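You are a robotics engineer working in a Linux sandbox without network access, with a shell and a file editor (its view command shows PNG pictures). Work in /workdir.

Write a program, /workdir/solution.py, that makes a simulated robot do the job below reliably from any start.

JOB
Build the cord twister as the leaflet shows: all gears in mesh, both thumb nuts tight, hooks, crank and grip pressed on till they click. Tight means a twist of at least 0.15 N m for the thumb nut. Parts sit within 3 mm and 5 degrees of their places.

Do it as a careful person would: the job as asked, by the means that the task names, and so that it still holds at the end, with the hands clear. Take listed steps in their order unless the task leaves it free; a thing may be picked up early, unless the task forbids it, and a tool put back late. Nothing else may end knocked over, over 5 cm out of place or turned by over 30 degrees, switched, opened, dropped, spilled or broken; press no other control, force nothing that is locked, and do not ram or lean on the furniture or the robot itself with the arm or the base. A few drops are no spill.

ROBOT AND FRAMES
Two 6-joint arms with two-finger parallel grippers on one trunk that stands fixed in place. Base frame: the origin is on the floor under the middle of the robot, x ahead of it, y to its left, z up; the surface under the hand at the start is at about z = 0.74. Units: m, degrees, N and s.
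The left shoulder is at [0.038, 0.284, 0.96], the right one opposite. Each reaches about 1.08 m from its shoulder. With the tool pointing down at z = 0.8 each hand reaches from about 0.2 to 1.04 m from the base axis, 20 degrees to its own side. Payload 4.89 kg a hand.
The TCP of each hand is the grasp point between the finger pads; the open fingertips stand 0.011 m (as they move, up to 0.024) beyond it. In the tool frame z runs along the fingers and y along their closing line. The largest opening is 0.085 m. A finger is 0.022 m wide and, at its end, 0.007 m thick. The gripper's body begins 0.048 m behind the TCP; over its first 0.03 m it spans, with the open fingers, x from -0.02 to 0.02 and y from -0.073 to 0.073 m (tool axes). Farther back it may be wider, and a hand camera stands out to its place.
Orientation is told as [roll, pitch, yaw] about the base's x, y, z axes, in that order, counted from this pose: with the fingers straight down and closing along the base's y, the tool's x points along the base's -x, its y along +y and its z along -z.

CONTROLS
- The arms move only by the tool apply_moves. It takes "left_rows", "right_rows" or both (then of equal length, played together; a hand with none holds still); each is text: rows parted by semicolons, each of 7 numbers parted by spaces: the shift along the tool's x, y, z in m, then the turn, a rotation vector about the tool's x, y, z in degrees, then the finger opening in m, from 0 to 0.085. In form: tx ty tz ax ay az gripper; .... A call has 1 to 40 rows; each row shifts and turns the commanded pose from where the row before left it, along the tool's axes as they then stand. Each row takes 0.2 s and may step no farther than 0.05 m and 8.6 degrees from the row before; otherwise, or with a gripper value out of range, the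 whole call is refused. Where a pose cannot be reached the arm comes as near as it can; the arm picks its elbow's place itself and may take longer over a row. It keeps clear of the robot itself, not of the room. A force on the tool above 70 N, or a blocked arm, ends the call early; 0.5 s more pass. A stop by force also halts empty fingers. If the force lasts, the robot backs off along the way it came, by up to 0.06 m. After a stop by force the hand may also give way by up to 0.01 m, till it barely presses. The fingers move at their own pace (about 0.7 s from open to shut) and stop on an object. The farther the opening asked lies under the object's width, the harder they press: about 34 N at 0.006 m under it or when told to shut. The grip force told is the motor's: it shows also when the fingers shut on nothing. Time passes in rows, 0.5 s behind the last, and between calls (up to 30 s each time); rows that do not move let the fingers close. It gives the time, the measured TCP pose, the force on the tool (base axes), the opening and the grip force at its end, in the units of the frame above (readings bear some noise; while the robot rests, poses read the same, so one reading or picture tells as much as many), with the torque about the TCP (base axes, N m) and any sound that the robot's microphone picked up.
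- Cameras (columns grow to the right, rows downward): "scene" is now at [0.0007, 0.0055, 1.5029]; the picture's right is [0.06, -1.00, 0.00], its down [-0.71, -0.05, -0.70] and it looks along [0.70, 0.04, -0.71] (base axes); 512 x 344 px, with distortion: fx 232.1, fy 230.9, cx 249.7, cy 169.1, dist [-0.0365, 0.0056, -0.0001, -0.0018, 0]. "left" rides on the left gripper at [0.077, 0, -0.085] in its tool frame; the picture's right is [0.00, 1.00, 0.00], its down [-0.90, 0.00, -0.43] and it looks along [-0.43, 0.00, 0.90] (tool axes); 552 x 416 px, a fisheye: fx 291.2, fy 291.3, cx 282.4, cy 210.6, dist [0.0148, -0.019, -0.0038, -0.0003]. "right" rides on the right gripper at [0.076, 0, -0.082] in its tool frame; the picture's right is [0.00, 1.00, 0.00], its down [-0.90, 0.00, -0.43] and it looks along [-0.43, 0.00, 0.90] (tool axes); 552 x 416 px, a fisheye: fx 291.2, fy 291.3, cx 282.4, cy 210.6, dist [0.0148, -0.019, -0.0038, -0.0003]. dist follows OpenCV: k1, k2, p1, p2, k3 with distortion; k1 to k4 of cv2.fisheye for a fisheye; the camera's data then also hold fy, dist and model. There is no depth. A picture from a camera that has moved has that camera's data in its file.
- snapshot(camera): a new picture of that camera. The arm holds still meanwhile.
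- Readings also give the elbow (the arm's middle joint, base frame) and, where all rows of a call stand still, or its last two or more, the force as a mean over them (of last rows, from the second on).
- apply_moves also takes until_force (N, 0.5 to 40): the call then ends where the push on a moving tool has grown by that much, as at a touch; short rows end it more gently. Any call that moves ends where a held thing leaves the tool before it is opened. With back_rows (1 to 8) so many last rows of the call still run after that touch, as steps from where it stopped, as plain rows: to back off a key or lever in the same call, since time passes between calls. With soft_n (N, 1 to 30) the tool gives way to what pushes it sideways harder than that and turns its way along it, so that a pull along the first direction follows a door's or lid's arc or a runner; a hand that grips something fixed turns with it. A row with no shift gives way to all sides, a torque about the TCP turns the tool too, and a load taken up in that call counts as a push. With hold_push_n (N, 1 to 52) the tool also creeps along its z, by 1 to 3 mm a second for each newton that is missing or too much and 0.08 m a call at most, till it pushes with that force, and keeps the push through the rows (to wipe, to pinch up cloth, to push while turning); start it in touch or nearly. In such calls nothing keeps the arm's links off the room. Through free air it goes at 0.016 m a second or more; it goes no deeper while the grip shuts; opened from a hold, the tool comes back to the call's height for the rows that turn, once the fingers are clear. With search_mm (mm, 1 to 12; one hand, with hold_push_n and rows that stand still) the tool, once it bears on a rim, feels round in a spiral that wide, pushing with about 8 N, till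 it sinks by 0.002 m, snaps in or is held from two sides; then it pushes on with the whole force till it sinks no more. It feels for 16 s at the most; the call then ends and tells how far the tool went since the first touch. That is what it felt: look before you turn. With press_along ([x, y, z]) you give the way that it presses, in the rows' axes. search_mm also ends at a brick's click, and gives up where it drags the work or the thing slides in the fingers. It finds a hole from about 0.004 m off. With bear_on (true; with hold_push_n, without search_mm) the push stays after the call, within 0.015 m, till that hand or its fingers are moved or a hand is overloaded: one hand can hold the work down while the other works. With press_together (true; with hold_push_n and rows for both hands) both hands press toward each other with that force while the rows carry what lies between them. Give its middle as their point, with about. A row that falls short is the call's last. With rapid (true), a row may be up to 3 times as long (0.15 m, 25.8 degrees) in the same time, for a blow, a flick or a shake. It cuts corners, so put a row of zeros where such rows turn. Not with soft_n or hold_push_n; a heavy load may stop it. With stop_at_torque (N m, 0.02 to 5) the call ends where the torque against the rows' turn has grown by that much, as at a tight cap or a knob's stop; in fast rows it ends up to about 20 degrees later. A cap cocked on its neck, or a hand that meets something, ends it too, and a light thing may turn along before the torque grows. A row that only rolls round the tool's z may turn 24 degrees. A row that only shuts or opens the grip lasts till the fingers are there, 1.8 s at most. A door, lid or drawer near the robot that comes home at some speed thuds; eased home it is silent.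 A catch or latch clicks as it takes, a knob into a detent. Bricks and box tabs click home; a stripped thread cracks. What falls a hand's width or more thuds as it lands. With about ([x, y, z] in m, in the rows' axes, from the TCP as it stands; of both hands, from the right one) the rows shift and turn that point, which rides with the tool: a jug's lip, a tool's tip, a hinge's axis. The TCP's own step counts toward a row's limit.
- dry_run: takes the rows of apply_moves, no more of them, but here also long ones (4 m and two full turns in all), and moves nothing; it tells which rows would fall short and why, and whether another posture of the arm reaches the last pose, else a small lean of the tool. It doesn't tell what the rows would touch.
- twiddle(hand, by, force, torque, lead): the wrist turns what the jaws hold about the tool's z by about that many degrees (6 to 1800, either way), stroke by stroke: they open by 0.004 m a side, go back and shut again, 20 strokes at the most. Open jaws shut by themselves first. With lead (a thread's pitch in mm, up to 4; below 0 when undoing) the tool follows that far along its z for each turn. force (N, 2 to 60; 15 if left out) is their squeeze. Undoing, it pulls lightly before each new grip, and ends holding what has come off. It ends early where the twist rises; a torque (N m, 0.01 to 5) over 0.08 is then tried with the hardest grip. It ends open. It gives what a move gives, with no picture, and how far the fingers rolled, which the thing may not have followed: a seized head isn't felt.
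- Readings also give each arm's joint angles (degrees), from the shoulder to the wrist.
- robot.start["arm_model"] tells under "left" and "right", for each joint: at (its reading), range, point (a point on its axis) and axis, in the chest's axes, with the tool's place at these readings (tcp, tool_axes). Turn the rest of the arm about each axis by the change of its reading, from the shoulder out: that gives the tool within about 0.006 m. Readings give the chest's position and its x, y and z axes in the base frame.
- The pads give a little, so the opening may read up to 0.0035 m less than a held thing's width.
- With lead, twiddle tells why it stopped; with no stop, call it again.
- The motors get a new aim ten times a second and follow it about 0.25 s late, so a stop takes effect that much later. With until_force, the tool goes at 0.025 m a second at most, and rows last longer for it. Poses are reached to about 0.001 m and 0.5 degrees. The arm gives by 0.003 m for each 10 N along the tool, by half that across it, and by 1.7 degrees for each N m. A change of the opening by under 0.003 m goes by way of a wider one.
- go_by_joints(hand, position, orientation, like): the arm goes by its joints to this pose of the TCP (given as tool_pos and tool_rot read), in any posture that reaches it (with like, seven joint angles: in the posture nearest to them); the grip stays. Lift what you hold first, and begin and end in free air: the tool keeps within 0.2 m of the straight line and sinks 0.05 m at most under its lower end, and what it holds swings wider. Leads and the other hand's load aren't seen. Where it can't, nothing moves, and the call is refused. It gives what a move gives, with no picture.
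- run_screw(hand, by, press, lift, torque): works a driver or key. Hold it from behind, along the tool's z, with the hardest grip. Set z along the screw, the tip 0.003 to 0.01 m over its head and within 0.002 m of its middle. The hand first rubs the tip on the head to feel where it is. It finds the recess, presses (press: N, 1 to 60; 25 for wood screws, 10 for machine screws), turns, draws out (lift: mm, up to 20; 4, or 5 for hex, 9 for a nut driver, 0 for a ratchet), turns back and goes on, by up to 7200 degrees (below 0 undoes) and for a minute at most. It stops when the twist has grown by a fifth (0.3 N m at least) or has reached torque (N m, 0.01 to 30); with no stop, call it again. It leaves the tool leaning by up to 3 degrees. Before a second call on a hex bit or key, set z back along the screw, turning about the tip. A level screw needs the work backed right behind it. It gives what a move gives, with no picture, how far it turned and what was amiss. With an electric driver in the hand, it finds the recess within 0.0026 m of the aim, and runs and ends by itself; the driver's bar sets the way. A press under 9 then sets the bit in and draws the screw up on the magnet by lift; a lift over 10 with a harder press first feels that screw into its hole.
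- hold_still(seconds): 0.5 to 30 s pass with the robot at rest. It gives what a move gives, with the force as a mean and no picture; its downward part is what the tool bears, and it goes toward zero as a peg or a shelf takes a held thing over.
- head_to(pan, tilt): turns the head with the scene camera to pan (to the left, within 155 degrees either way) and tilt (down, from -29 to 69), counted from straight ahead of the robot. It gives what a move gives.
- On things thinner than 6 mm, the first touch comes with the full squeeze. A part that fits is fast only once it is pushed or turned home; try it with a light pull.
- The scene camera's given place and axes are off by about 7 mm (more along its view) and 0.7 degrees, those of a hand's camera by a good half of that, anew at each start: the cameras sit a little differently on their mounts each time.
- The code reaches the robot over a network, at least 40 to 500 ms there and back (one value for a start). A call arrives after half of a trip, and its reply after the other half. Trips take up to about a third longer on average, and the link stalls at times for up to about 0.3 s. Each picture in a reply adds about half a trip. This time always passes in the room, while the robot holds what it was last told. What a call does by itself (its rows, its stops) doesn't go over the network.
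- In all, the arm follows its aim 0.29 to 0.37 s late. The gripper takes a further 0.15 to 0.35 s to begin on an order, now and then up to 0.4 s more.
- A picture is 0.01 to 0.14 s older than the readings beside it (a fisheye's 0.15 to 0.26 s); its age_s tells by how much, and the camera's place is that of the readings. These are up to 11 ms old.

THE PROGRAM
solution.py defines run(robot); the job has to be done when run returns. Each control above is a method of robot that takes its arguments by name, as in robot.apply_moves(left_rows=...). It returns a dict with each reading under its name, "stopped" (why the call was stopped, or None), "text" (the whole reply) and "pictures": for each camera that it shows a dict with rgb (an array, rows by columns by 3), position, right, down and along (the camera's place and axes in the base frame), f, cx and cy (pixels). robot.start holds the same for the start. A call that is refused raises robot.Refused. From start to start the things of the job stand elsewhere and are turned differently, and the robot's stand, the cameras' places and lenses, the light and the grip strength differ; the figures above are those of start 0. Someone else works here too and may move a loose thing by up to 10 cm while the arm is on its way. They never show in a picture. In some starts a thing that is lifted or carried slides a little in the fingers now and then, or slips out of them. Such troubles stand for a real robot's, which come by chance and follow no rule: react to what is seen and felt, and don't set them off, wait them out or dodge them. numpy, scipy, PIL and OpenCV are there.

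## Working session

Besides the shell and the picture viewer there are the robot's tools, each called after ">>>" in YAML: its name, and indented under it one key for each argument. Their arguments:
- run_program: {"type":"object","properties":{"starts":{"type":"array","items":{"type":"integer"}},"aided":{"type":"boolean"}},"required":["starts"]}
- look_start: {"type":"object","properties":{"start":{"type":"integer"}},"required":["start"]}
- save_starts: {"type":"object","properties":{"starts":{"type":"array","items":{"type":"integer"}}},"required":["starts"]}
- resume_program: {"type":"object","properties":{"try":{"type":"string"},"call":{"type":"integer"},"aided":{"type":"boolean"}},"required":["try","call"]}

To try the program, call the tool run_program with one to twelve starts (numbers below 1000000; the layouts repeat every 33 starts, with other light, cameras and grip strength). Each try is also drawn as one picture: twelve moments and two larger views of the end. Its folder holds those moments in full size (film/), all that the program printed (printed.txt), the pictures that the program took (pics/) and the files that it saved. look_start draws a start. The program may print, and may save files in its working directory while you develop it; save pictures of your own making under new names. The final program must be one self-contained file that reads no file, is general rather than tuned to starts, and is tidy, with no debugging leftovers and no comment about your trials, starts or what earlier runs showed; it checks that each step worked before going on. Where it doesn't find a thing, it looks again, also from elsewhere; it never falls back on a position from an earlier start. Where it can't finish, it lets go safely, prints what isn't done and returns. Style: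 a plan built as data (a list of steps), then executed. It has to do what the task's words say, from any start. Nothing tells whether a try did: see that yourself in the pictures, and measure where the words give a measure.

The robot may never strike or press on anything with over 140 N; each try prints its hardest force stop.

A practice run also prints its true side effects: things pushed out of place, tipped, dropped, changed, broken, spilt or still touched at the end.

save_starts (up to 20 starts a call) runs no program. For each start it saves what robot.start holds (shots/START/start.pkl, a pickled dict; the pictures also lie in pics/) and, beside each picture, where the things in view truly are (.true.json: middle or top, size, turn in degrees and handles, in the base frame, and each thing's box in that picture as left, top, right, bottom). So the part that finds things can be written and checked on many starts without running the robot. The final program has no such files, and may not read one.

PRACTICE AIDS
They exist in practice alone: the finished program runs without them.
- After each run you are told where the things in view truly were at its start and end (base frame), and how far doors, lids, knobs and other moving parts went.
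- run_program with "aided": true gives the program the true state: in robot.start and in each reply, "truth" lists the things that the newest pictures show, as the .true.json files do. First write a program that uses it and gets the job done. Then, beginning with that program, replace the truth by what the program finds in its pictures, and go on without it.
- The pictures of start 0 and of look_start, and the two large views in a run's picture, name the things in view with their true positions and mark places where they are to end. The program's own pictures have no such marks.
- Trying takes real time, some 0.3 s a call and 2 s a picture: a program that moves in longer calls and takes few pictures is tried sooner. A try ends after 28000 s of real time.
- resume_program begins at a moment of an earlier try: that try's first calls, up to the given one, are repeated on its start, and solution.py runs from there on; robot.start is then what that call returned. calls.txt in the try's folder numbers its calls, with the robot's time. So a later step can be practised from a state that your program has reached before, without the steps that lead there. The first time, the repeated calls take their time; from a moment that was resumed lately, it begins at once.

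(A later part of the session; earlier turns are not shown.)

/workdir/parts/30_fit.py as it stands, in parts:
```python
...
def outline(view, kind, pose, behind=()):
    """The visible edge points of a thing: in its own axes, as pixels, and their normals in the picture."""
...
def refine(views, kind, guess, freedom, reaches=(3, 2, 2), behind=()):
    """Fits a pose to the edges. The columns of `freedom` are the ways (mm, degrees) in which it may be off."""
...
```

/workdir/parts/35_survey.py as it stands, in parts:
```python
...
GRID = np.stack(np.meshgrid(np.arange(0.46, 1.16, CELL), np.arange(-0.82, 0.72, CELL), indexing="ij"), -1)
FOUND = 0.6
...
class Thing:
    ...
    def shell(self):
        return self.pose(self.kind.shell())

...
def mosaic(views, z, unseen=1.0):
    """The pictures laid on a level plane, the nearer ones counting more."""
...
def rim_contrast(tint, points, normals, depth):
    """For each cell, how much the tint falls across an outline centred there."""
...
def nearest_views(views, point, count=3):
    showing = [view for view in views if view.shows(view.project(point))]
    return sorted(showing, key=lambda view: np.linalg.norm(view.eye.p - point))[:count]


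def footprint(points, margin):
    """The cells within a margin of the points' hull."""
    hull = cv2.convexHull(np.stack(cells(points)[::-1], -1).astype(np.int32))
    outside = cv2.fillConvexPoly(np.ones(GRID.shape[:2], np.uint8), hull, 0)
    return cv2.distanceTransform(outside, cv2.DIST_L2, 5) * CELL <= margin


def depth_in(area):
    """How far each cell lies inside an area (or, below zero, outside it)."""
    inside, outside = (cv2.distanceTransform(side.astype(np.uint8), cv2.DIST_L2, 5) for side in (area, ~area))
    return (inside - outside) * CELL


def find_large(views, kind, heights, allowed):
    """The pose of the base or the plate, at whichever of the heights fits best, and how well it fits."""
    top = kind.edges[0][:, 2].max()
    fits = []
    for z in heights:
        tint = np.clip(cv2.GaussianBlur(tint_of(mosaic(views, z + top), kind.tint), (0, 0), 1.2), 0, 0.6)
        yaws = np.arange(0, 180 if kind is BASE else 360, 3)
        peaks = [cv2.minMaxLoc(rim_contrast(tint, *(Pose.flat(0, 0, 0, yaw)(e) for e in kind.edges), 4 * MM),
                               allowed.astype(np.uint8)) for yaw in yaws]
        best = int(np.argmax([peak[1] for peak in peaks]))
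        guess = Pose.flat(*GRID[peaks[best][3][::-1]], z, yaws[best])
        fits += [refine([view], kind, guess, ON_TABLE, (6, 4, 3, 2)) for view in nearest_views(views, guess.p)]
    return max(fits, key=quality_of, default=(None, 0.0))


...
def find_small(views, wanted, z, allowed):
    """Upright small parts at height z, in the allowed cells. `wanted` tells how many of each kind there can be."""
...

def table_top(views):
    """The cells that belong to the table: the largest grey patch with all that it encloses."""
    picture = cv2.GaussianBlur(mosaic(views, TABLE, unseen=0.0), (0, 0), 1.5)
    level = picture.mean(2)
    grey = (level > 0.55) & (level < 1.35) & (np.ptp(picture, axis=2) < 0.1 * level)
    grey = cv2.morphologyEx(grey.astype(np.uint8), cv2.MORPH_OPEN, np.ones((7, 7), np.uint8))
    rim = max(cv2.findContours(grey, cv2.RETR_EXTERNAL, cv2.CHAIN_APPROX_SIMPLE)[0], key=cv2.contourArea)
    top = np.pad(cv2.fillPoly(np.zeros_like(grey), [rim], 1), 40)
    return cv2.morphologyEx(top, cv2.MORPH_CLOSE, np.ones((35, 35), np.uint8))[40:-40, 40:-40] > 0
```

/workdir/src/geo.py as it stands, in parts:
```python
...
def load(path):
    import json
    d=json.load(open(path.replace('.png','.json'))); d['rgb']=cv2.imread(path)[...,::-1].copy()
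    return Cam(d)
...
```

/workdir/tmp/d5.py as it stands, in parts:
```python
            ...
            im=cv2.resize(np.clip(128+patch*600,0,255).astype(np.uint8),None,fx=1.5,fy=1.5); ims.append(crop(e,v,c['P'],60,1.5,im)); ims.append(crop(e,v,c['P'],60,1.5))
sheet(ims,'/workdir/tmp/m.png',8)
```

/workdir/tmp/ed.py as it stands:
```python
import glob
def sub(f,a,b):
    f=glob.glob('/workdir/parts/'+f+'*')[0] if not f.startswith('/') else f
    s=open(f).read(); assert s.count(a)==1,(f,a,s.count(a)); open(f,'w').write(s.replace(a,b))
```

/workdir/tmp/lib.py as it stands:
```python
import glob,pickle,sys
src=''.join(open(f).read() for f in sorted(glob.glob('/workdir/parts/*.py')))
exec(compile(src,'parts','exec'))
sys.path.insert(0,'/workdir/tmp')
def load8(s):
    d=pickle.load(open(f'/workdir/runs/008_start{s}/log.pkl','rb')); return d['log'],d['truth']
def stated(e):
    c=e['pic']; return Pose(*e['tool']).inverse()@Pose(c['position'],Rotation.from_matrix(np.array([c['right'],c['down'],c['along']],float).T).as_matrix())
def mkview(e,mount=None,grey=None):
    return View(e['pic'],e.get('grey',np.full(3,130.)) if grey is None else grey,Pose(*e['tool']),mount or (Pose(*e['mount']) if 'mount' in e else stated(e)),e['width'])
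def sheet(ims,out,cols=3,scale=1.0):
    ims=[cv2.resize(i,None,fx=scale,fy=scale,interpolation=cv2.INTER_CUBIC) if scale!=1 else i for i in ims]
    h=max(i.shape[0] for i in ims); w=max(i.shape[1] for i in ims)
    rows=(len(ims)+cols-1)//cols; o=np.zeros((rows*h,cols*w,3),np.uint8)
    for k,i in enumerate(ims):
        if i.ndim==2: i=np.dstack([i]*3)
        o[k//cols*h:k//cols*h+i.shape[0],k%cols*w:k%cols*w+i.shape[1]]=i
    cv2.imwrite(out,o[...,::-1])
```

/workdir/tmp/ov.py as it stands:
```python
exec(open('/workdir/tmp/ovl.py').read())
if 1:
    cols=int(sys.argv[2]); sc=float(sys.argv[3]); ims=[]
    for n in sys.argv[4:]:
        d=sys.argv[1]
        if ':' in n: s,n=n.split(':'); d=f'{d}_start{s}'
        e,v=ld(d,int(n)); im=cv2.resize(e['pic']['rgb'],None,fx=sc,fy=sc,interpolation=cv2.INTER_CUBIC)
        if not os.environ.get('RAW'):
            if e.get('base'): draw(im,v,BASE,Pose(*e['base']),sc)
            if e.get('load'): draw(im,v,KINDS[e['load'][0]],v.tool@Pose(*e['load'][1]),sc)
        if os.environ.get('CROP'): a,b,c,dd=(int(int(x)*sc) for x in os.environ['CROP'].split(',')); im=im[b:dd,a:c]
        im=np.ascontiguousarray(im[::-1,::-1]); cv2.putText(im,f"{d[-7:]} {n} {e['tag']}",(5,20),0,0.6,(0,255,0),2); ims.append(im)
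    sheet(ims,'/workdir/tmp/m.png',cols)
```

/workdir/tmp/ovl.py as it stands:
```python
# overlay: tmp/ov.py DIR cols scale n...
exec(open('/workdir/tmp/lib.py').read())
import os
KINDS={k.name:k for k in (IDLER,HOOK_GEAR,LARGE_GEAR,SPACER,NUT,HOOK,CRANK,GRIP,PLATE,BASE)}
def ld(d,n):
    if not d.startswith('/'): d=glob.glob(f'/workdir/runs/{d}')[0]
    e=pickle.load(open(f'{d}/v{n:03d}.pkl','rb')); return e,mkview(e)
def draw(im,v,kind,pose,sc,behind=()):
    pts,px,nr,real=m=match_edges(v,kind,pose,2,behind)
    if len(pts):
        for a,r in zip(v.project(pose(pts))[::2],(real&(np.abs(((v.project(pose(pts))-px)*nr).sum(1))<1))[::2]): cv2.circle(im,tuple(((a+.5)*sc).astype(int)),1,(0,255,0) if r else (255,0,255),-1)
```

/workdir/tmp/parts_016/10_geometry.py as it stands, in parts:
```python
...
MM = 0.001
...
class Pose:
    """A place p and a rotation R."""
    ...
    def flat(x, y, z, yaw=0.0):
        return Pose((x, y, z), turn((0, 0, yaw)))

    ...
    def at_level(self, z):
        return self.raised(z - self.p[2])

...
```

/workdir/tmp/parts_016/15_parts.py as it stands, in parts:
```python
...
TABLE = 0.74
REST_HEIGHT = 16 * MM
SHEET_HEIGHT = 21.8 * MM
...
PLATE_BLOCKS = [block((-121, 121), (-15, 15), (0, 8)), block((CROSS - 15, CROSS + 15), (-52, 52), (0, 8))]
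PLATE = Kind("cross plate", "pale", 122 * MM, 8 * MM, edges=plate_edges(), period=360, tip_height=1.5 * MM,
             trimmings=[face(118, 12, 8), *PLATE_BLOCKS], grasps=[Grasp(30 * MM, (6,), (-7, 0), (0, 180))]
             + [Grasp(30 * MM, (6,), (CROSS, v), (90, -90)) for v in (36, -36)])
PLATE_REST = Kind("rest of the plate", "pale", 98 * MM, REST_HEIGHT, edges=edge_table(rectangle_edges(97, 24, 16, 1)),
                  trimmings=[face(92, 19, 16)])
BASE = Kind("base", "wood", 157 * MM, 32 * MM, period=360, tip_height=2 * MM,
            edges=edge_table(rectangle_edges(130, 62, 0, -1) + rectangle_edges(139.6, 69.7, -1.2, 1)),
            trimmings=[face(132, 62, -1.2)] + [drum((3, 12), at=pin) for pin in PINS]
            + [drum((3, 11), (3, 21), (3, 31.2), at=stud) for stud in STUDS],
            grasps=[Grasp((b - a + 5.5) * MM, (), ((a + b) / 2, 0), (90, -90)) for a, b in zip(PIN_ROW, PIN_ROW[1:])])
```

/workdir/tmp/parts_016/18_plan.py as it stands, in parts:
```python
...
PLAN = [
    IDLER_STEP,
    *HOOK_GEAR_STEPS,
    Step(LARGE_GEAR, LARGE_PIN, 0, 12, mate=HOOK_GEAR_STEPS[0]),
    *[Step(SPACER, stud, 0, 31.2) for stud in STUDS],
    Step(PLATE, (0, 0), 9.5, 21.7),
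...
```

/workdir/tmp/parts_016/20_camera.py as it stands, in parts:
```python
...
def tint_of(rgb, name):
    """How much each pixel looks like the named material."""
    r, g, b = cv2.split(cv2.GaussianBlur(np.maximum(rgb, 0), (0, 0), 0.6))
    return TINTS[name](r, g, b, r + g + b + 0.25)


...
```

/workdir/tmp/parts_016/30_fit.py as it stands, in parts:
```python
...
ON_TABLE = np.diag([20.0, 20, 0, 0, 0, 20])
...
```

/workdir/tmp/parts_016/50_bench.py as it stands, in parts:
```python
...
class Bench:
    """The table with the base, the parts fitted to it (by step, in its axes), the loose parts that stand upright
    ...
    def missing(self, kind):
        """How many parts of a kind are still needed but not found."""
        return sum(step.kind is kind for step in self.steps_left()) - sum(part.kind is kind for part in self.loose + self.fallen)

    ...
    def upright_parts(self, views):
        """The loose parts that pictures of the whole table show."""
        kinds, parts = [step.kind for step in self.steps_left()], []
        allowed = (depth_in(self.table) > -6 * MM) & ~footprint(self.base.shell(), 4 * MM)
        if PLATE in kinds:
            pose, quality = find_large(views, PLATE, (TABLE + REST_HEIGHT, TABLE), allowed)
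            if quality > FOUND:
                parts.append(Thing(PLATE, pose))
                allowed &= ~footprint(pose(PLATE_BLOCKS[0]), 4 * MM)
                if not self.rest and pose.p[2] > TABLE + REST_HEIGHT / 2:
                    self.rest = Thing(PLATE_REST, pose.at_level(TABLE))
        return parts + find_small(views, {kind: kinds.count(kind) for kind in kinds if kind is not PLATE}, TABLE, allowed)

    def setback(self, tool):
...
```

```bash
cd /workdir/runs; grep -n "SURVEY\|INSPECT\|TROUBLE" 016_start36/log.txt | cut -c1-600; grep -h "SURVEY" 01[3-6]_start*/log.txt | grep -c plate; cat ../tmp/sv.py
```

```text
3:  46   74 SURVEY 17 [('plate', 907, 112), ('pacer', 922, -401), ('pacer', 933, -445), ('b nut', 844, -403), (' hook', 815, -524), (' hook', 711, -362), (' grip', 833, -456), (' hook', 663, -351), (' hook', 921, -290), ('crank', 802, -612), (' gear', 640, 125), (' gear', 629, -88), (' gear', 731, 24), (' gear', 686, 263), ('b nut', 627, -598), (' gear', 686, 355), (' gear', 759, 184)]
7:  51  102 TROUBLE the large gear is not where it was
8:  80  160   INSPECT large gear [651.8 -23.4 740. ] -> q 0.93 tilt 0 z 0 None
9:  91  196   INSPECT cross plate [947.8 138.7 740. ] -> q 0.19 tilt 14 z -21 None
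10: 100  233   INSPECT cross plate [947.8 138.7 740. ] -> q 0.21 tilt 21 z -14 None
11: 100  233 SURVEY 17 [('pacer', 932, -445), ('pacer', 922, -401), ('b nut', 844, -403), (' hook', 816, -525), (' hook', 711, -362), (' grip', 833, -456), (' hook', 921, -290), ('crank', 802, -612), ('b nut', 627, -598), (' hook', 663, -352), (' gear', 639, 126), (' gear', 759, 183), (' gear', 731, 24), (' gear', 685, 262), (' gear', 686, 355), (' gear', 652, -23), ('plate', 947, 138)]
156: 307  630 TROUBLE the fingers did not get down to the cross plate
157: 338  694   INSPECT cross plate [932.6 137.1 756. ] -> q 0.99 tilt 0 z 17 None
158: 338  694 SURVEY 9 [(' hook', 814, -525), (' grip', 832, -456), ('b nut', 843, -403), ('b nut', 627, -598), (' hook', 711, -363), ('crank', 801, -611), (' hook', 921, -290), (' hook', 663, -351), ('plate', 932, 137)]
77
# replay a logged survey: tmp/sv.py DIR lastcall
exec(open('/workdir/tmp/ovl.py').read())
def survey_views(d,last):
    fs=[f for f in sorted(glob.glob(f'/workdir/runs/{d}/v*.pkl')) if int(f[-7:-4])<=last]
    es=[e for e in (pickle.load(open(f,'rb')) for f in fs) if e['tag']=='survey'][-8:]
    return es,[mkview(e) for e in es]
```

```bash
cd /workdir/tmp; cat > fl.py <<'E'
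exec(open('/workdir/tmp/ovl.py').read())
np.set_printoptions(precision=3,suppress=True,linewidth=200)
def surveys(d):
    es=[pickle.load(open(f,'rb')) for f in sorted(glob.glob(f'/workdir/runs/{d}/v*.pkl'))]
    out=[]; cur=[]
    for e in es:
        wide=abs(e['tool'][0][2]-1.0)<.002 and min(abs(abs(e['tool'][0][1]+.04)-y) for y in (.46,.15))<.03
        if wide: cur.append(e)
        else: cur=[]
        if len(cur)==8: out.append(cur); cur=[]
    mounts={e['hand']:Pose(*e['mount']) for e in es}
    return [(s,[mkview(e,mounts[e['hand']]) for e in s]) for s in out],es
if __name__=='__main__':
    S,es=surveys(sys.argv[1])
    for s,views in S:
        print('survey',s[0]['call'])
        allowed=depth_in(table_top(views))>-.006
        kind=PLATE; top=.008
        for z in (.756,.74):
            tint = np.clip(cv2.GaussianBlur(tint_of(mosaic(views, z + top), kind.tint), (0, 0), 1.2), 0, 0.6)
            yaws = np.arange(0, 360, 3)
            peaks = [cv2.minMaxLoc(rim_contrast(tint, *(Pose.flat(0, 0, 0, yaw)(e) for e in kind.edges), 4 * MM), allowed.astype(np.uint8)) for yaw in yaws]
            best = int(np.argmax([peak[1] for peak in peaks]))
            guess = Pose.flat(*GRID[peaks[best][3][::-1]], z, yaws[best])
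            print(' z',z,'guess',guess.p,guess.yaw,peaks[best][1])
            for view in nearest_views(views, guess.p):
                p,q=refine([view], kind, guess, ON_TABLE, (6, 4, 3, 2)); print('    ',view.eye.p,p.p,'%.1f %.2f'%(p.yaw,q),len(outline(view,kind,p)[0]))
E
python3 fl.py 016_start36
```

```text
survey 310
 z 0.756 guess [0.932 0.136 0.756] -90.00000000000001 0.5249048471450806
     [0.744 0.155 1.064] [0.933 0.137 0.756] -91.4 1.00 532
     [0.742 0.462 1.066] [0.932 0.136 0.756] -91.4 1.00 519
     [ 0.755 -0.227  1.056] [0.931 0.137 0.756] -91.1 0.98 525
 z 0.74 guess [0.942 0.134 0.74 ] -90.00000000000001 0.3861503005027771
     [0.744 0.155 1.064] [0.943 0.135 0.74 ] -91.4 0.68 532
     [0.582 0.147 1.088] [0.95  0.135 0.74 ] -91.5 0.92 230
     [0.742 0.462 1.066] [0.942 0.118 0.74 ] -91.5 0.82 527
```

```bash
cd /workdir/tmp; python3 - <<'E'
import pickle,glob,numpy as np
for f in sorted(glob.glob('/workdir/runs/016_start36/v*.pkl'))[:45]:
    e=pickle.load(open(f,'rb')); print(e['call'],e['hand'],np.round(e['tool'][0],3))
E
```

```text
5 right [ 0.68 -0.5   1.  ]
7 right [ 0.858 -0.497  1.002]
9 right [ 0.86  -0.193  0.997]
11 right [ 0.678 -0.194  0.995]
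16 left [0.68  0.421 1.   ]
18 left [0.86  0.421 1.   ]
20 left [0.859 0.107 1.   ]
22 left [0.679 0.109 0.998]
25 left [ 0.786 -0.108  0.87 ]
27 left [ 0.818 -0.084  0.872]
29 left [ 0.806 -0.087  0.842]
31 left [ 0.784 -0.041  0.904]
33 left [ 0.786 -0.069  0.873]
38 right [ 0.828 -0.134  0.871]
40 right [ 0.813 -0.095  0.873]
42 right [ 0.865 -0.099  0.842]
44 right [ 0.84  -0.076  0.904]
46 right [ 0.827 -0.1    0.873]
51 left [ 0.63  -0.089  0.814]
54 left [0.71  0.419 1.   ]
56 left [0.89  0.418 1.   ]
58 left [0.888 0.108 1.   ]
60 left [0.708 0.112 1.001]
65 right [ 0.71 -0.5   1.  ]
67 right [ 0.889 -0.505  1.   ]
69 right [ 0.889 -0.192  1.002]
71 right [ 0.712 -0.189  1.001]
74 right [ 0.65  -0.017  0.857]
76 right [ 0.644 -0.026  0.857]
78 right [ 0.651 -0.029  0.857]
80 right [ 0.659 -0.025  0.858]
85 left [0.915 0.148 0.848]
87 left [0.947 0.136 0.849]
89 left [0.94  0.142 0.849]
91 left [0.87  0.168 0.849]
94 left [0.916 0.148 0.848]
96 left [0.947 0.136 0.848]
98 left [0.941 0.141 0.848]
100 left [0.869 0.167 0.85 ]
103 left [ 0.653 -0.023  0.814]
116 right [ 0.837 -0.108  0.834]
123 right [ 0.797 -0.108  0.838]
126 right [0.639 0.126 0.814]
131 right [ 0.816 -0.11   0.841]
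134 right [ 0.816 -0.11   0.819]
```

```bash
cd /workdir/tmp; sed -i 's/abs(e\[.tool.\]\[0\]\[2\]-1.0)<.002/abs(e["tool"][0][2]-1.0)<.012/' fl.py; cat > fl2.py <<'E'
__name__='x'
exec(open('/workdir/tmp/fl.py').read())
for d in sys.argv[1:]:
  for dd in sorted(glob.glob('/workdir/runs/'+d)):
    S,es=surveys(dd.split('/')[-1])
    for s,views in S:
        if 8 in s[0]['fitted']: continue
        allowed=depth_in(table_top(views))>-.006
        b=s[0]['base'] or next(e['base'] for e in es if e['base']); allowed&=~footprint(Pose(*b)(BASE.shell()),.004)
        kind=PLATE; top=.008; o=''
        for z in (.756,.74):
            tint = np.clip(cv2.GaussianBlur(tint_of(mosaic(views, z + top), kind.tint), (0, 0), 1.2), 0, 0.6)
            yaws = np.arange(0, 360, 3)
            peaks = [cv2.minMaxLoc(rim_contrast(tint, *(Pose.flat(0, 0, 0, yaw)(e) for e in kind.edges), 4 * MM), allowed.astype(np.uint8)) for yaw in yaws]
            best = int(np.argmax([peak[1] for peak in peaks]))
            guess = Pose.flat(*GRID[peaks[best][3][::-1]], z, yaws[best])
            near=nearest_views(views, guess.p)
            p,q=refine(near, kind, guess, ON_TABLE, (6, 4, 3, 2))
            o+=' | %s peak %.2f single %.2f joint %.2f'%(np.round(p.p*1000),peaks[best][1],max(refine([v], kind, guess, ON_TABLE, (6, 4, 3, 2))[1] for v in near),q)
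        print(dd[-11:],'%3d'%s[0]['call'],o,flush=True)
E
export OMP_NUM_THREADS=1; python3 fl2.py '013*' '015*' > a.txt & python3 fl2.py '016*' > b.txt; wait; cat a.txt b.txt
```

```text
/013_start1   5  | [892. 226. 756.] peak 0.50 single 1.00 joint 0.89 | [900. 231. 740.] peak 0.26 single 0.85 joint 0.27
/013_start1 187  | [892. 226. 756.] peak 0.52 single 1.00 joint 0.99 | [898. 233. 740.] peak 0.22 single 0.76 joint 0.29
/013_start1 207  | [892. 226. 756.] peak 0.50 single 0.99 joint 0.97 | [900. 229. 740.] peak 0.31 single 0.80 joint 0.29
013_start10   5  | [932. 282. 756.] peak 0.54 single 1.00 joint 0.99 | [940. 274. 740.] peak 0.25 single 0.87 joint 0.40
013_start12   5  | [960. 317. 756.] peak 0.50 single 0.99 joint 0.98 | [971. 311. 740.] peak 0.26 single 0.73 joint 0.38
013_start12  25  | [960. 317. 756.] peak 0.50 single 0.99 joint 0.92 | [970. 312. 740.] peak 0.33 single 0.57 joint 0.34
013_start16   5  | [876. 293. 756.] peak 0.46 single 1.00 joint 0.98 | [882. 286. 740.] peak 0.19 single 0.82 joint 0.34
/013_start2   5  | [912. 190. 756.] peak 0.52 single 1.00 joint 0.99 | [920. 192. 740.] peak 0.37 single 0.87 joint 0.34
/013_start2  94  | [912. 190. 756.] peak 0.52 single 1.00 joint 0.99 | [918. 195. 740.] peak 0.29 single 0.80 joint 0.27
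/013_start3   5  | [932. 137. 756.] peak 0.50 single 0.99 joint 0.99 | [941. 137. 740.] peak 0.35 single 0.82 joint 0.44
/013_start4   5  | [848. 221. 756.] peak 0.52 single 1.00 joint 0.99 | [853. 225. 740.] peak 0.30 single 0.83 joint 0.29
/013_start4  81  | [848. 220. 756.] peak 0.52 single 1.00 joint 0.99 | [853. 227. 740.] peak 0.29 single 0.79 joint 0.19
/013_start4 260  | [848. 221. 756.] peak 0.53 single 1.00 joint 0.99 | [854. 224. 740.] peak 0.37 single 0.75 joint 0.28
/013_start4 324  | [805. -14. 756.] peak 0.26 single 0.73 joint 0.35 | [810. -20. 740.] peak 0.56 single 1.00 joint 1.00
/013_start6   5  | [987. 198. 756.] peak 0.51 single 1.00 joint 1.00 | [999. 202. 740.] peak 0.29 single 0.91 joint 0.46
/013_start6 153  | [987. 198. 756.] peak 0.50 single 0.99 joint 0.99 | [997. 204. 740.] peak 0.23 single 0.91 joint 0.39
/013_start6 300  | [ 765. -173.  756.] peak 0.42 single 0.84 joint 0.51 | [ 768. -174.  740.] peak 0.37 single 0.66 joint 0.31
/013_start6 325  | [ 765. -174.  756.] peak 0.46 single 0.86 joint 0.63 | [ 769. -173.  740.] peak 0.36 single 0.50 joint 0.35
/013_start6 350  | [ 765. -173.  756.] peak 0.46 single 0.67 joint 0.43 | [ 769. -170.  740.] peak 0.40 single 0.52 joint 0.24
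/013_start6 375  | [ 765. -173.  756.] peak 0.47 single 0.84 joint 0.51 | [ 768. -174.  740.] peak 0.43 single 0.63 joint 0.29
/013_start6 400  | [ 765. -174.  756.] peak 0.46 single 0.87 joint 0.63 | [ 769. -173.  740.] peak 0.36 single 0.50 joint 0.35
/013_start6 425  | [ 765. -173.  756.] peak 0.47 single 0.71 joint 0.43 | [ 769. -170.  740.] peak 0.40 single 0.51 joint 0.23
/013_start6 450  | [ 765. -173.  756.] peak 0.44 single 0.84 joint 0.50 | [ 768. -174.  740.] peak 0.39 single 0.64 joint 0.31
/013_start6 475  | [ 765. -174.  756.] peak 0.43 single 0.87 joint 0.61 | [ 769. -172.  740.] peak 0.34 single 0.51 joint 0.33
/013_start6 500  | [ 765. -174.  756.] peak 0.45 single 0.67 joint 0.44 | [ 769. -171.  740.] peak 0.38 single 0.51 joint 0.26
/013_start7   5  | [919. 158. 756.] peak 0.51 single 1.00 joint 0.99 | [928. 158. 740.] peak 0.34 single 0.90 joint 0.36
/013_start9   5  | [966. 162. 756.] peak 0.54 single 1.00 joint 0.99 | [978. 164. 740.] peak 0.35 single 0.78 joint 0.26
/013_start9  74  | [966. 161. 756.] peak 0.54 single 1.00 joint 0.99 | [976. 165. 740.] peak 0.31 single 0.85 joint 0.27
/015_start0   5  | [912. 259. 756.] peak 0.49 single 0.99 joint 0.97 | [920. 265. 740.] peak 0.21 single 0.88 joint 0.41
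/015_start0  92  | [912. 259. 756.] peak 0.51 single 1.00 joint 0.99 | [918. 251. 740.] peak 0.21 single 0.84 joint 0.37
/015_start0 181  | [912. 259. 756.] peak 0.51 single 1.00 joint 0.99 | [922. 264. 740.] peak 0.29 single 0.83 joint 0.41
/015_start0 272  | [912. 259. 756.] peak 0.47 single 1.00 joint 0.89 | [921. 265. 740.] peak 0.18 single 0.86 joint 0.38
/015_start0 379  | [865.  56. 756.] peak 0.23 single 0.65 joint 0.31 | [842. 198. 740.] peak 0.18 single 0.19 joint 0.08
015_start11   5  | [948.  98. 756.] peak 0.55 single 1.00 joint 0.87 | [958.  96. 740.] peak 0.38 single 0.84 joint 0.39
015_start11 102  | [949.  97. 756.] peak 0.12 single 0.26 joint 0.15 | [958.  94. 740.] peak 0.11 single 0.25 joint 0.18
015_start11 200  | [948.  99. 756.] peak 0.56 single 1.00 joint 0.96 | [958.  97. 740.] peak 0.38 single 0.83 joint 0.43
015_start11 232  | [949.  99. 756.] peak 0.56 single 1.00 joint 0.95 | [957. 100. 740.] peak 0.38 single 0.84 joint 0.35
015_start11 321  | [948.  99. 756.] peak 0.54 single 1.00 joint 0.81 | [959.  95. 740.] peak 0.40 single 0.93 joint 0.41
/015_start5   5  | [932. 150. 756.] peak 0.52 single 1.00 joint 0.99 | [941. 151. 740.] peak 0.36 single 0.84 joint 0.41
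/015_start5 138  | [932. 151. 756.] peak 0.53 single 0.99 joint 0.98 | [940. 153. 740.] peak 0.33 single 0.80 joint 0.34
/015_start5 175  | [932. 150. 756.] peak 0.52 single 1.00 joint 0.99 | [942. 149. 740.] peak 0.38 single 0.84 joint 0.45
/015_start5 211  | [932. 150. 756.] peak 0.53 single 1.00 joint 0.99 | [941. 151. 740.] peak 0.36 single 0.84 joint 0.41
/015_start5 277  | [932. 150. 756.] peak 0.53 single 1.00 joint 0.99 | [940. 153. 740.] peak 0.33 single 0.83 joint 0.34
/015_start5 368  | [858.  67. 756.] peak 0.42 single 0.79 joint 0.41 | [864.  64. 740.] peak 0.44 single 0.70 joint 0.42
/015_start8   5  | [919. 255. 756.] peak 0.50 single 0.99 joint 0.99 | [927. 261. 740.] peak 0.28 single 0.89 joint 0.41
/015_start8  65  | [918. 255. 756.] peak 0.50 single 1.00 joint 0.98 | [925. 247. 740.] peak 0.28 single 0.84 joint 0.36
/015_start8 120  | [918. 255. 756.] peak 0.50 single 1.00 joint 0.99 | [928. 260. 740.] peak 0.34 single 0.83 joint 0.41
/015_start8 175  | [919. 255. 756.] peak 0.50 single 1.00 joint 0.99 | [927. 262. 740.] peak 0.26 single 0.91 joint 0.37
/015_start8 232  | [919. 255. 756.] peak 0.49 single 1.00 joint 0.98 | [925. 248. 740.] peak 0.25 single 0.84 joint 0.37
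016_start33   5  | [912. 259. 756.] peak 0.50 single 1.00 joint 0.98 | [920. 266. 740.] peak 0.21 single 0.89 joint 0.33
016_start34   5  | [892. 226. 756.] peak 0.52 single 1.00 joint 0.92 | [901. 231. 740.] peak 0.28 single 0.89 joint 0.26
016_start35   5  | [912. 189. 756.] peak 0.52 single 1.00 joint 0.98 | [921. 192. 740.] peak 0.35 single 0.81 joint 0.31
016_start36   5  | [907. 113. 756.] peak 0.31 single 0.62 joint 0.58 | [942. 169. 740.] peak 0.20 single 0.46 joint 0.28
016_start36  54  | [907. 113. 756.] peak 0.35 single 0.77 joint 0.66 | [940. 140. 740.] peak 0.23 single 0.81 joint 0.32
016_start36 310  | [932. 137. 756.] peak 0.52 single 1.00 joint 0.99 | [943. 135. 740.] peak 0.39 single 0.92 joint 0.47
016_start37   5  | [848. 220. 756.] peak 0.54 single 1.00 joint 0.99 | [853. 225. 740.] peak 0.32 single 0.85 joint 0.32
016_start38   5  | [932. 150. 756.] peak 0.51 single 1.00 joint 0.99 | [941. 151. 740.] peak 0.33 single 0.83 joint 0.45
016_start39   5  | [987. 198. 756.] peak 0.52 single 1.00 joint 1.00 | [999. 201. 740.] peak 0.34 single 0.92 joint 0.43
016_start39 128  | [987. 198. 756.] peak 0.51 single 0.99 joint 0.99 | [998. 204. 740.] peak 0.28 single 0.92 joint 0.41
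016_start40   5  | [920. 158. 756.] peak 0.50 single 1.00 joint 0.99 | [928. 159. 740.] peak 0.32 single 0.88 joint 0.34
016_start40  89  | [919. 158. 756.] peak 0.52 single 1.00 joint 0.99 | [926. 160. 740.] peak 0.33 single 0.86 joint 0.35
016_start41   5  | [919. 255. 756.] peak 0.49 single 0.99 joint 0.96 | [927. 261. 740.] peak 0.25 single 0.87 joint 0.36
016_start41  86  | [919. 255. 756.] peak 0.49 single 1.00 joint 0.95 | [926. 248. 740.] peak 0.25 single 0.84 joint 0.34
016_start41 259  | [666.  23. 756.] peak 0.30 single 0.69 joint 0.19 | [666.  18. 740.] peak 0.57 single 1.00 joint 0.99
016_start42   5  | [966. 162. 756.] peak 0.53 single 1.00 joint 1.00 | [978. 163. 740.] peak 0.33 single 0.84 joint 0.30
016_start42 223  | [949. 165. 756.] peak 0.47 single 1.00 joint 0.97 | [957. 170. 740.] peak 0.28 single 0.81 joint 0.30
016_start43   5  | [932. 281. 756.] peak 0.54 single 1.00 joint 0.88 | [943. 289. 740.] peak 0.28 single 0.91 joint 0.41
016_start44   5  | [948.  99. 756.] peak 0.51 single 1.00 joint 0.99 | [957.  97. 740.] peak 0.35 single 0.81 joint 0.40
016_start44 125  | [948.  99. 756.] peak 0.54 single 1.00 joint 0.99 | [956. 100. 740.] peak 0.35 single 0.82 joint 0.42
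```

```bash
cd /workdir/tmp; cat > tt.py <<'E'
__name__='x'
exec(open('/workdir/tmp/fl.py').read())
ims=[]
for a in sys.argv[3:]:
    d,*k=a.split(':'); S,es=surveys(d)
    for i,(s,views) in enumerate(S):
        if k and str(i) not in k: continue
        top=table_top(views); im=np.clip(mosaic(views,TABLE,0.)*128,0,255).astype(np.uint8)
        cv2.drawContours(im,cv2.findContours(top.astype(np.uint8),cv2.RETR_LIST,cv2.CHAIN_APPROX_NONE)[0],-1,(255,0,255),1)
        im=np.ascontiguousarray(im[::-1,::-1]); cv2.putText(im,f'{d} {s[0]["call"]}',(5,340),0,.6,(0,255,0),2); ims.append(im)
sheet(ims,'/workdir/tmp/m.png',int(sys.argv[1]),float(sys.argv[2]))
E
python3 tt.py 2 0.9 016_start36 013_start3 016_start38 016_start44:0
```

```text
(no output)
```

View /workdir/tmp/m.png

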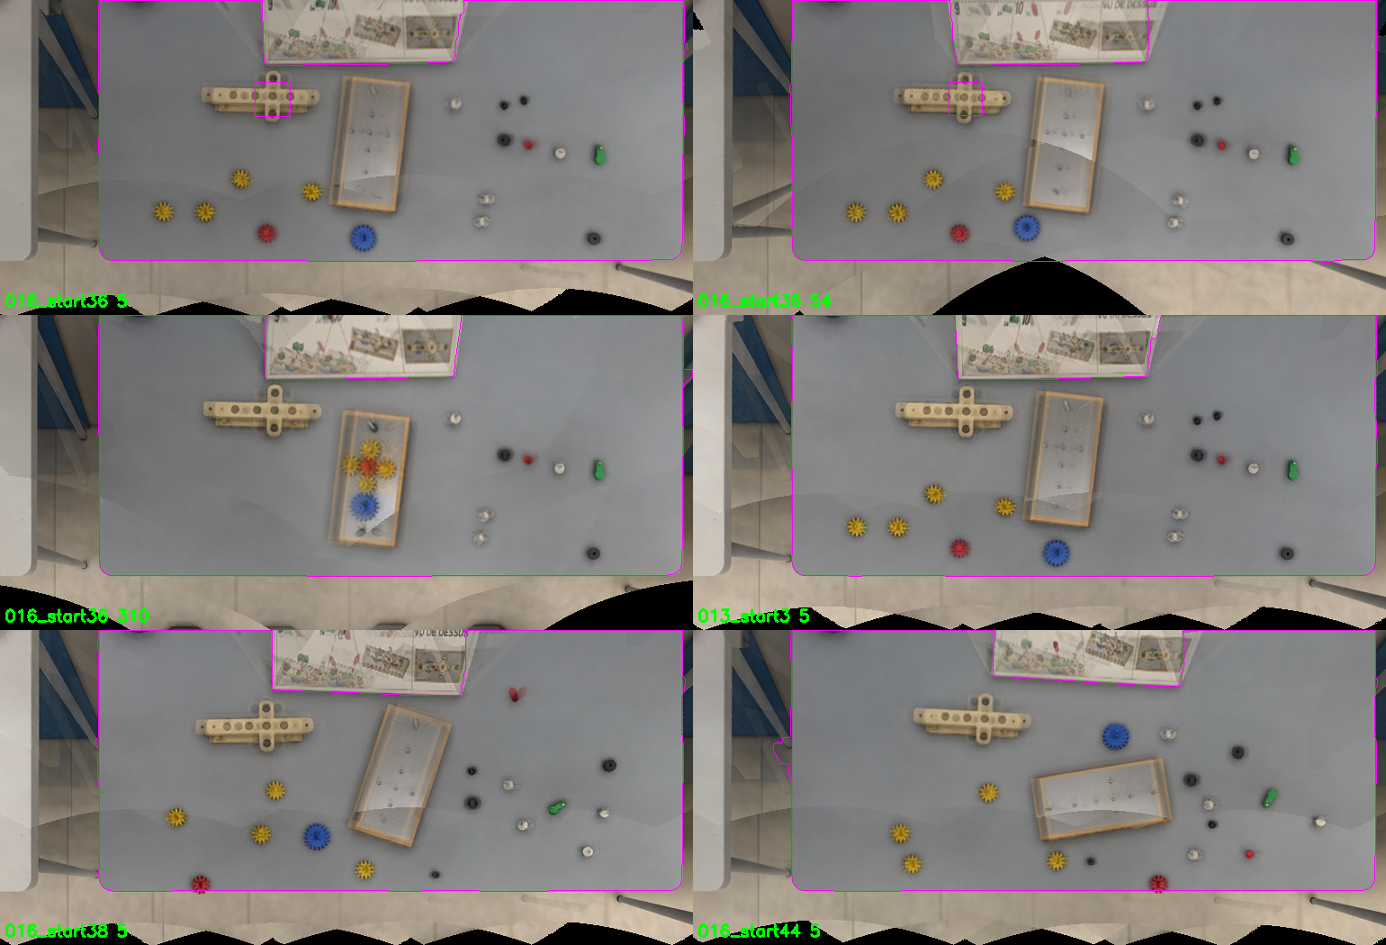

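```bash
cd /workdir/tmp; python3 - <<'E'
from ed import sub
sub('35','''    """The pose of the base or the plate, at whichever of the heights fits best, and how well it fits."""''',
'''    """The pose of the base or the plate, at whichever of the heights fits best, and how well it fits.
    Only several views together tell a height; the base is sought before the cameras agree, so view by view."""''')
sub('35','''        fits += [refine([view], kind, guess, ON_TABLE, (6, 4, 3, 2)) for view in nearest_views(views, guess.p)]
''','''        near = nearest_views(views, guess.p)
        groups = [[view] for view in near] if kind is BASE else [near]
        fits += [refine(group, kind, guess, ON_TABLE, (6, 4, 3, 2)) for group in groups if group]
''')
sub('35','''def table_top(views):
    """The cells that belong to the table: the largest grey patch with all that it encloses."""
''','''def largest_patch(area):
    """The largest patch of an area, with all that it encloses."""
    rim = max(cv2.findContours(area, cv2.RETR_EXTERNAL, cv2.CHAIN_APPROX_SIMPLE)[0], key=cv2.contourArea)
    return cv2.fillPoly(np.zeros_like(area), [rim], 1)


def table_top(views):
    """The cells that belong to the table: the largest grey patch, with the things that stand on it."""
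''')
sub('35','''    rim = max(cv2.findContours(grey, cv2.RETR_EXTERNAL, cv2.CHAIN_APPROX_SIMPLE)[0], key=cv2.contourArea)
    top = np.pad(cv2.fillPoly(np.zeros_like(grey), [rim], 1), 40)
    return cv2.morphologyEx(top, cv2.MORPH_CLOSE, np.ones((35, 35), np.uint8))[40:-40, 40:-40] > 0
''','''    top = cv2.morphologyEx(np.pad(largest_patch(grey), 40), cv2.MORPH_CLOSE, np.ones((35, 35), np.uint8))
    return largest_patch(top)[40:-40, 40:-40] > 0
''')
sub('50','''        allowed = (depth_in(self.table) > -6 * MM) & ~footprint(self.base.shell(), 4 * MM)
        if PLATE in kinds:
            pose, quality = find_large(views, PLATE, (TABLE + REST_HEIGHT, TABLE), allowed)
            if quality > FOUND:
                parts.append(Thing(PLATE, pose))
                allowed &= ~footprint(pose(PLATE_BLOCKS[0]), 4 * MM)
                if not self.rest and pose.p[2] > TABLE + REST_HEIGHT / 2:
                    self.rest = Thing(PLATE_REST, pose.at_level(TABLE))
        return parts + find_small(views, {kind: kinds.count(kind) for kind in kinds if kind is not PLATE}, TABLE, allowed)
''','''        free = ~footprint(self.base.shell(), 4 * MM)
        if PLATE in kinds:
            pose, quality = find_large(views, PLATE, (TABLE + REST_HEIGHT, TABLE), free & footprint(GRID[self.table], 0))
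            if quality > FOUND:
                parts.append(Thing(PLATE, pose))
                free &= ~footprint(pose(PLATE_BLOCKS[0]), 4 * MM)
                if not self.rest and pose.p[2] > TABLE + REST_HEIGHT / 2:
                    self.rest = Thing(PLATE_REST, pose.at_level(TABLE))
        wanted = {kind: kinds.count(kind) for kind in kinds if kind is not PLATE}
        return parts + find_small(views, wanted, TABLE, free & (depth_in(self.table) > -6 * MM))
''')
E
cat > fl3.py <<'E'
__name__='x'
exec(open('/workdir/tmp/fl.py').read())
for d in sys.argv[1:]:
  for dd in sorted(glob.glob('/workdir/runs/'+d)):
    S,es=surveys(dd.split('/')[-1])
    for s,views in S:
        B=Bench([]); top=table_top(views)
        pose,qb=find_large(views,BASE,[TABLE+SHEET_HEIGHT],footprint(GRID[top],0))
        b=s[0]['base'] or next(e['base'] for e in es if e['base']); B.base=Thing(BASE,Pose(*b)); B.fitted={PLAN[k]:Pose(*p) for k,p in s[0]['fitted'].items()}
        B.table=top | footprint(B.base.shell(), 0.02) & footprint(GRID[top], 0)
        B.loose=B.upright_parts(views)
        print(dd[-11:],'%3d'%s[0]['call'],'base q %.2f'%qb,'area %.3f'%(top.sum()*4e-6),'missing',[k.name for k in dict.fromkeys(x.kind for x in PLAN) if B.missing(k)],[np.round(t.pose.p*1000) for t in B.loose if t.kind is PLATE],flush=True)
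E
export OMP_NUM_THREADS=1; python3 fl3.py '013_start[0-57-9]*' '015_start[05]' > a.txt & python3 fl3.py '016*' > b.txt; wait; cat a.txt b.txt
```

```text
/013_start1   5 base q 1.00 area 0.707 missing [] [array([892., 226., 756.])]
/013_start1 187 base q 0.99 area 0.778 missing [] [array([892., 226., 756.])]
/013_start1 207 base q 0.98 area 0.704 missing [] [array([892., 226., 756.])]
013_start10   5 base q 1.00 area 0.655 missing [] [array([932., 282., 756.])]
013_start12   5 base q 1.00 area 0.672 missing [] [array([960., 317., 756.])]
013_start12  25 base q 1.00 area 0.668 missing [] [array([960., 317., 756.])]
013_start12 295 base q 0.98 area 0.672 missing [] []
013_start12 439 base q 0.99 area 0.675 missing [] []
013_start16   5 base q 1.00 area 0.702 missing [] [array([876., 293., 756.])]
013_start16 260 base q 0.97 area 0.699 missing [] []
/013_start2   5 base q 1.00 area 0.709 missing [] [array([912., 190., 756.])]
/013_start2  94 base q 1.00 area 0.713 missing [] [array([912., 190., 756.])]
/013_start3   5 base q 1.00 area 0.694 missing [] [array([932., 137., 756.])]
/013_start4   5 base q 1.00 area 0.710 missing [] [array([848., 221., 756.])]
/013_start4  81 base q 1.00 area 0.715 missing [] [array([848., 220., 756.])]
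/013_start4 260 base q 1.00 area 0.709 missing [] [array([848., 221., 756.])]
/013_start4 324 base q 1.00 area 0.710 missing [] [array([810., -20., 740.])]
/013_start7   5 base q 1.00 area 0.716 missing [] [array([919., 158., 756.])]
/013_start7 274 base q 0.97 area 0.725 missing [] []
/013_start9   5 base q 1.00 area 0.663 missing [] [array([966., 162., 756.])]
/013_start9  74 base q 1.00 area 0.664 missing [] [array([966., 161., 756.])]
/015_start0   5 base q 1.00 area 0.717 missing [] [array([912., 259., 756.])]
/015_start0  92 base q 1.00 area 0.717 missing [] [array([912., 259., 756.])]
/015_start0 181 base q 1.00 area 0.712 missing ['large gear'] [array([912., 259., 756.])]
/015_start0 272 base q 1.00 area 0.717 missing [] [array([912., 259., 756.])]
/015_start0 379 base q 0.80 area 0.719 missing ['cross plate'] []
/015_start0 464 base q 0.98 area 0.702 missing [] []
/015_start0 626 base q 0.94 area 0.721 missing ['cord hook'] []
/015_start0 750 base q 0.95 area 0.713 missing [] []
/015_start0 816 base q 0.97 area 0.713 missing ['crank grip'] []
/015_start5   5 base q 1.00 area 0.694 missing [] [array([932., 150., 756.])]
/015_start5 138 base q 1.00 area 0.693 missing [] [array([932., 151., 756.])]
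/015_start5 175 base q 1.00 area 0.695 missing [] [array([932., 150., 756.])]
/015_start5 211 base q 1.00 area 0.695 missing [] [array([932., 150., 756.])]
/015_start5 277 base q 1.00 area 0.693 missing [] [array([932., 150., 756.])]
/015_start5 368 base q 1.00 area 0.695 missing ['cross plate'] []
/015_start5 528 base q 0.97 area 0.694 missing [] []
/015_start5 618 base q 0.98 area 0.694 missing ['crank'] []
016_start33   5 base q 1.00 area 0.723 missing [] [array([912., 259., 756.])]
016_start34   5 base q 1.00 area 0.700 missing [] [array([892., 226., 756.])]
016_start35   5 base q 1.00 area 0.711 missing [] [array([912., 189., 756.])]
016_start36   5 base q 1.00 area 0.693 missing [] [array([932., 138., 756.])]
016_start36  54 base q 1.00 area 0.693 missing [] [array([933., 137., 756.])]
016_start36 310 base q 0.99 area 0.695 missing [] [array([932., 137., 756.])]
016_start37   5 base q 1.00 area 0.709 missing [] [array([848., 220., 756.])]
016_start38   5 base q 1.00 area 0.695 missing [] [array([932., 150., 756.])]
016_start39   5 base q 1.00 area 0.649 missing [] [array([987., 198., 756.])]
016_start39 128 base q 1.00 area 0.648 missing [] [array([987., 198., 756.])]
016_start40   5 base q 1.00 area 0.717 missing [] [array([920., 158., 756.])]
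016_start40  89 base q 1.00 area 0.721 missing [] [array([919., 158., 756.])]
016_start41   5 base q 1.00 area 0.708 missing [] [array([919., 255., 756.])]
016_start41  86 base q 1.00 area 0.708 missing [] [array([919., 255., 756.])]
016_start41 259 base q 0.99 area 0.708 missing [] [array([666.,  18., 740.])]
016_start42   5 base q 1.00 area 0.666 missing [] [array([966., 162., 756.])]
016_start42 223 base q 1.00 area 0.663 missing [] [array([949., 165., 756.])]
016_start42 374 base q 0.97 area 0.666 missing [] []
016_start43   5 base q 1.00 area 0.650 missing [] [array([932., 281., 756.])]
016_start43 342 base q 1.00 area 0.650 missing [] []
016_start44   5 base q 1.00 area 0.708 missing [] [array([948.,  99., 756.])]
016_start44 125 base q 0.99 area 0.707 missing [] [array([948.,  99., 756.])]
```

```bash
cd /workdir/tmp; python3 tt.py 2 0.9 013_start1 016_start33
```

```text
(no output)
```

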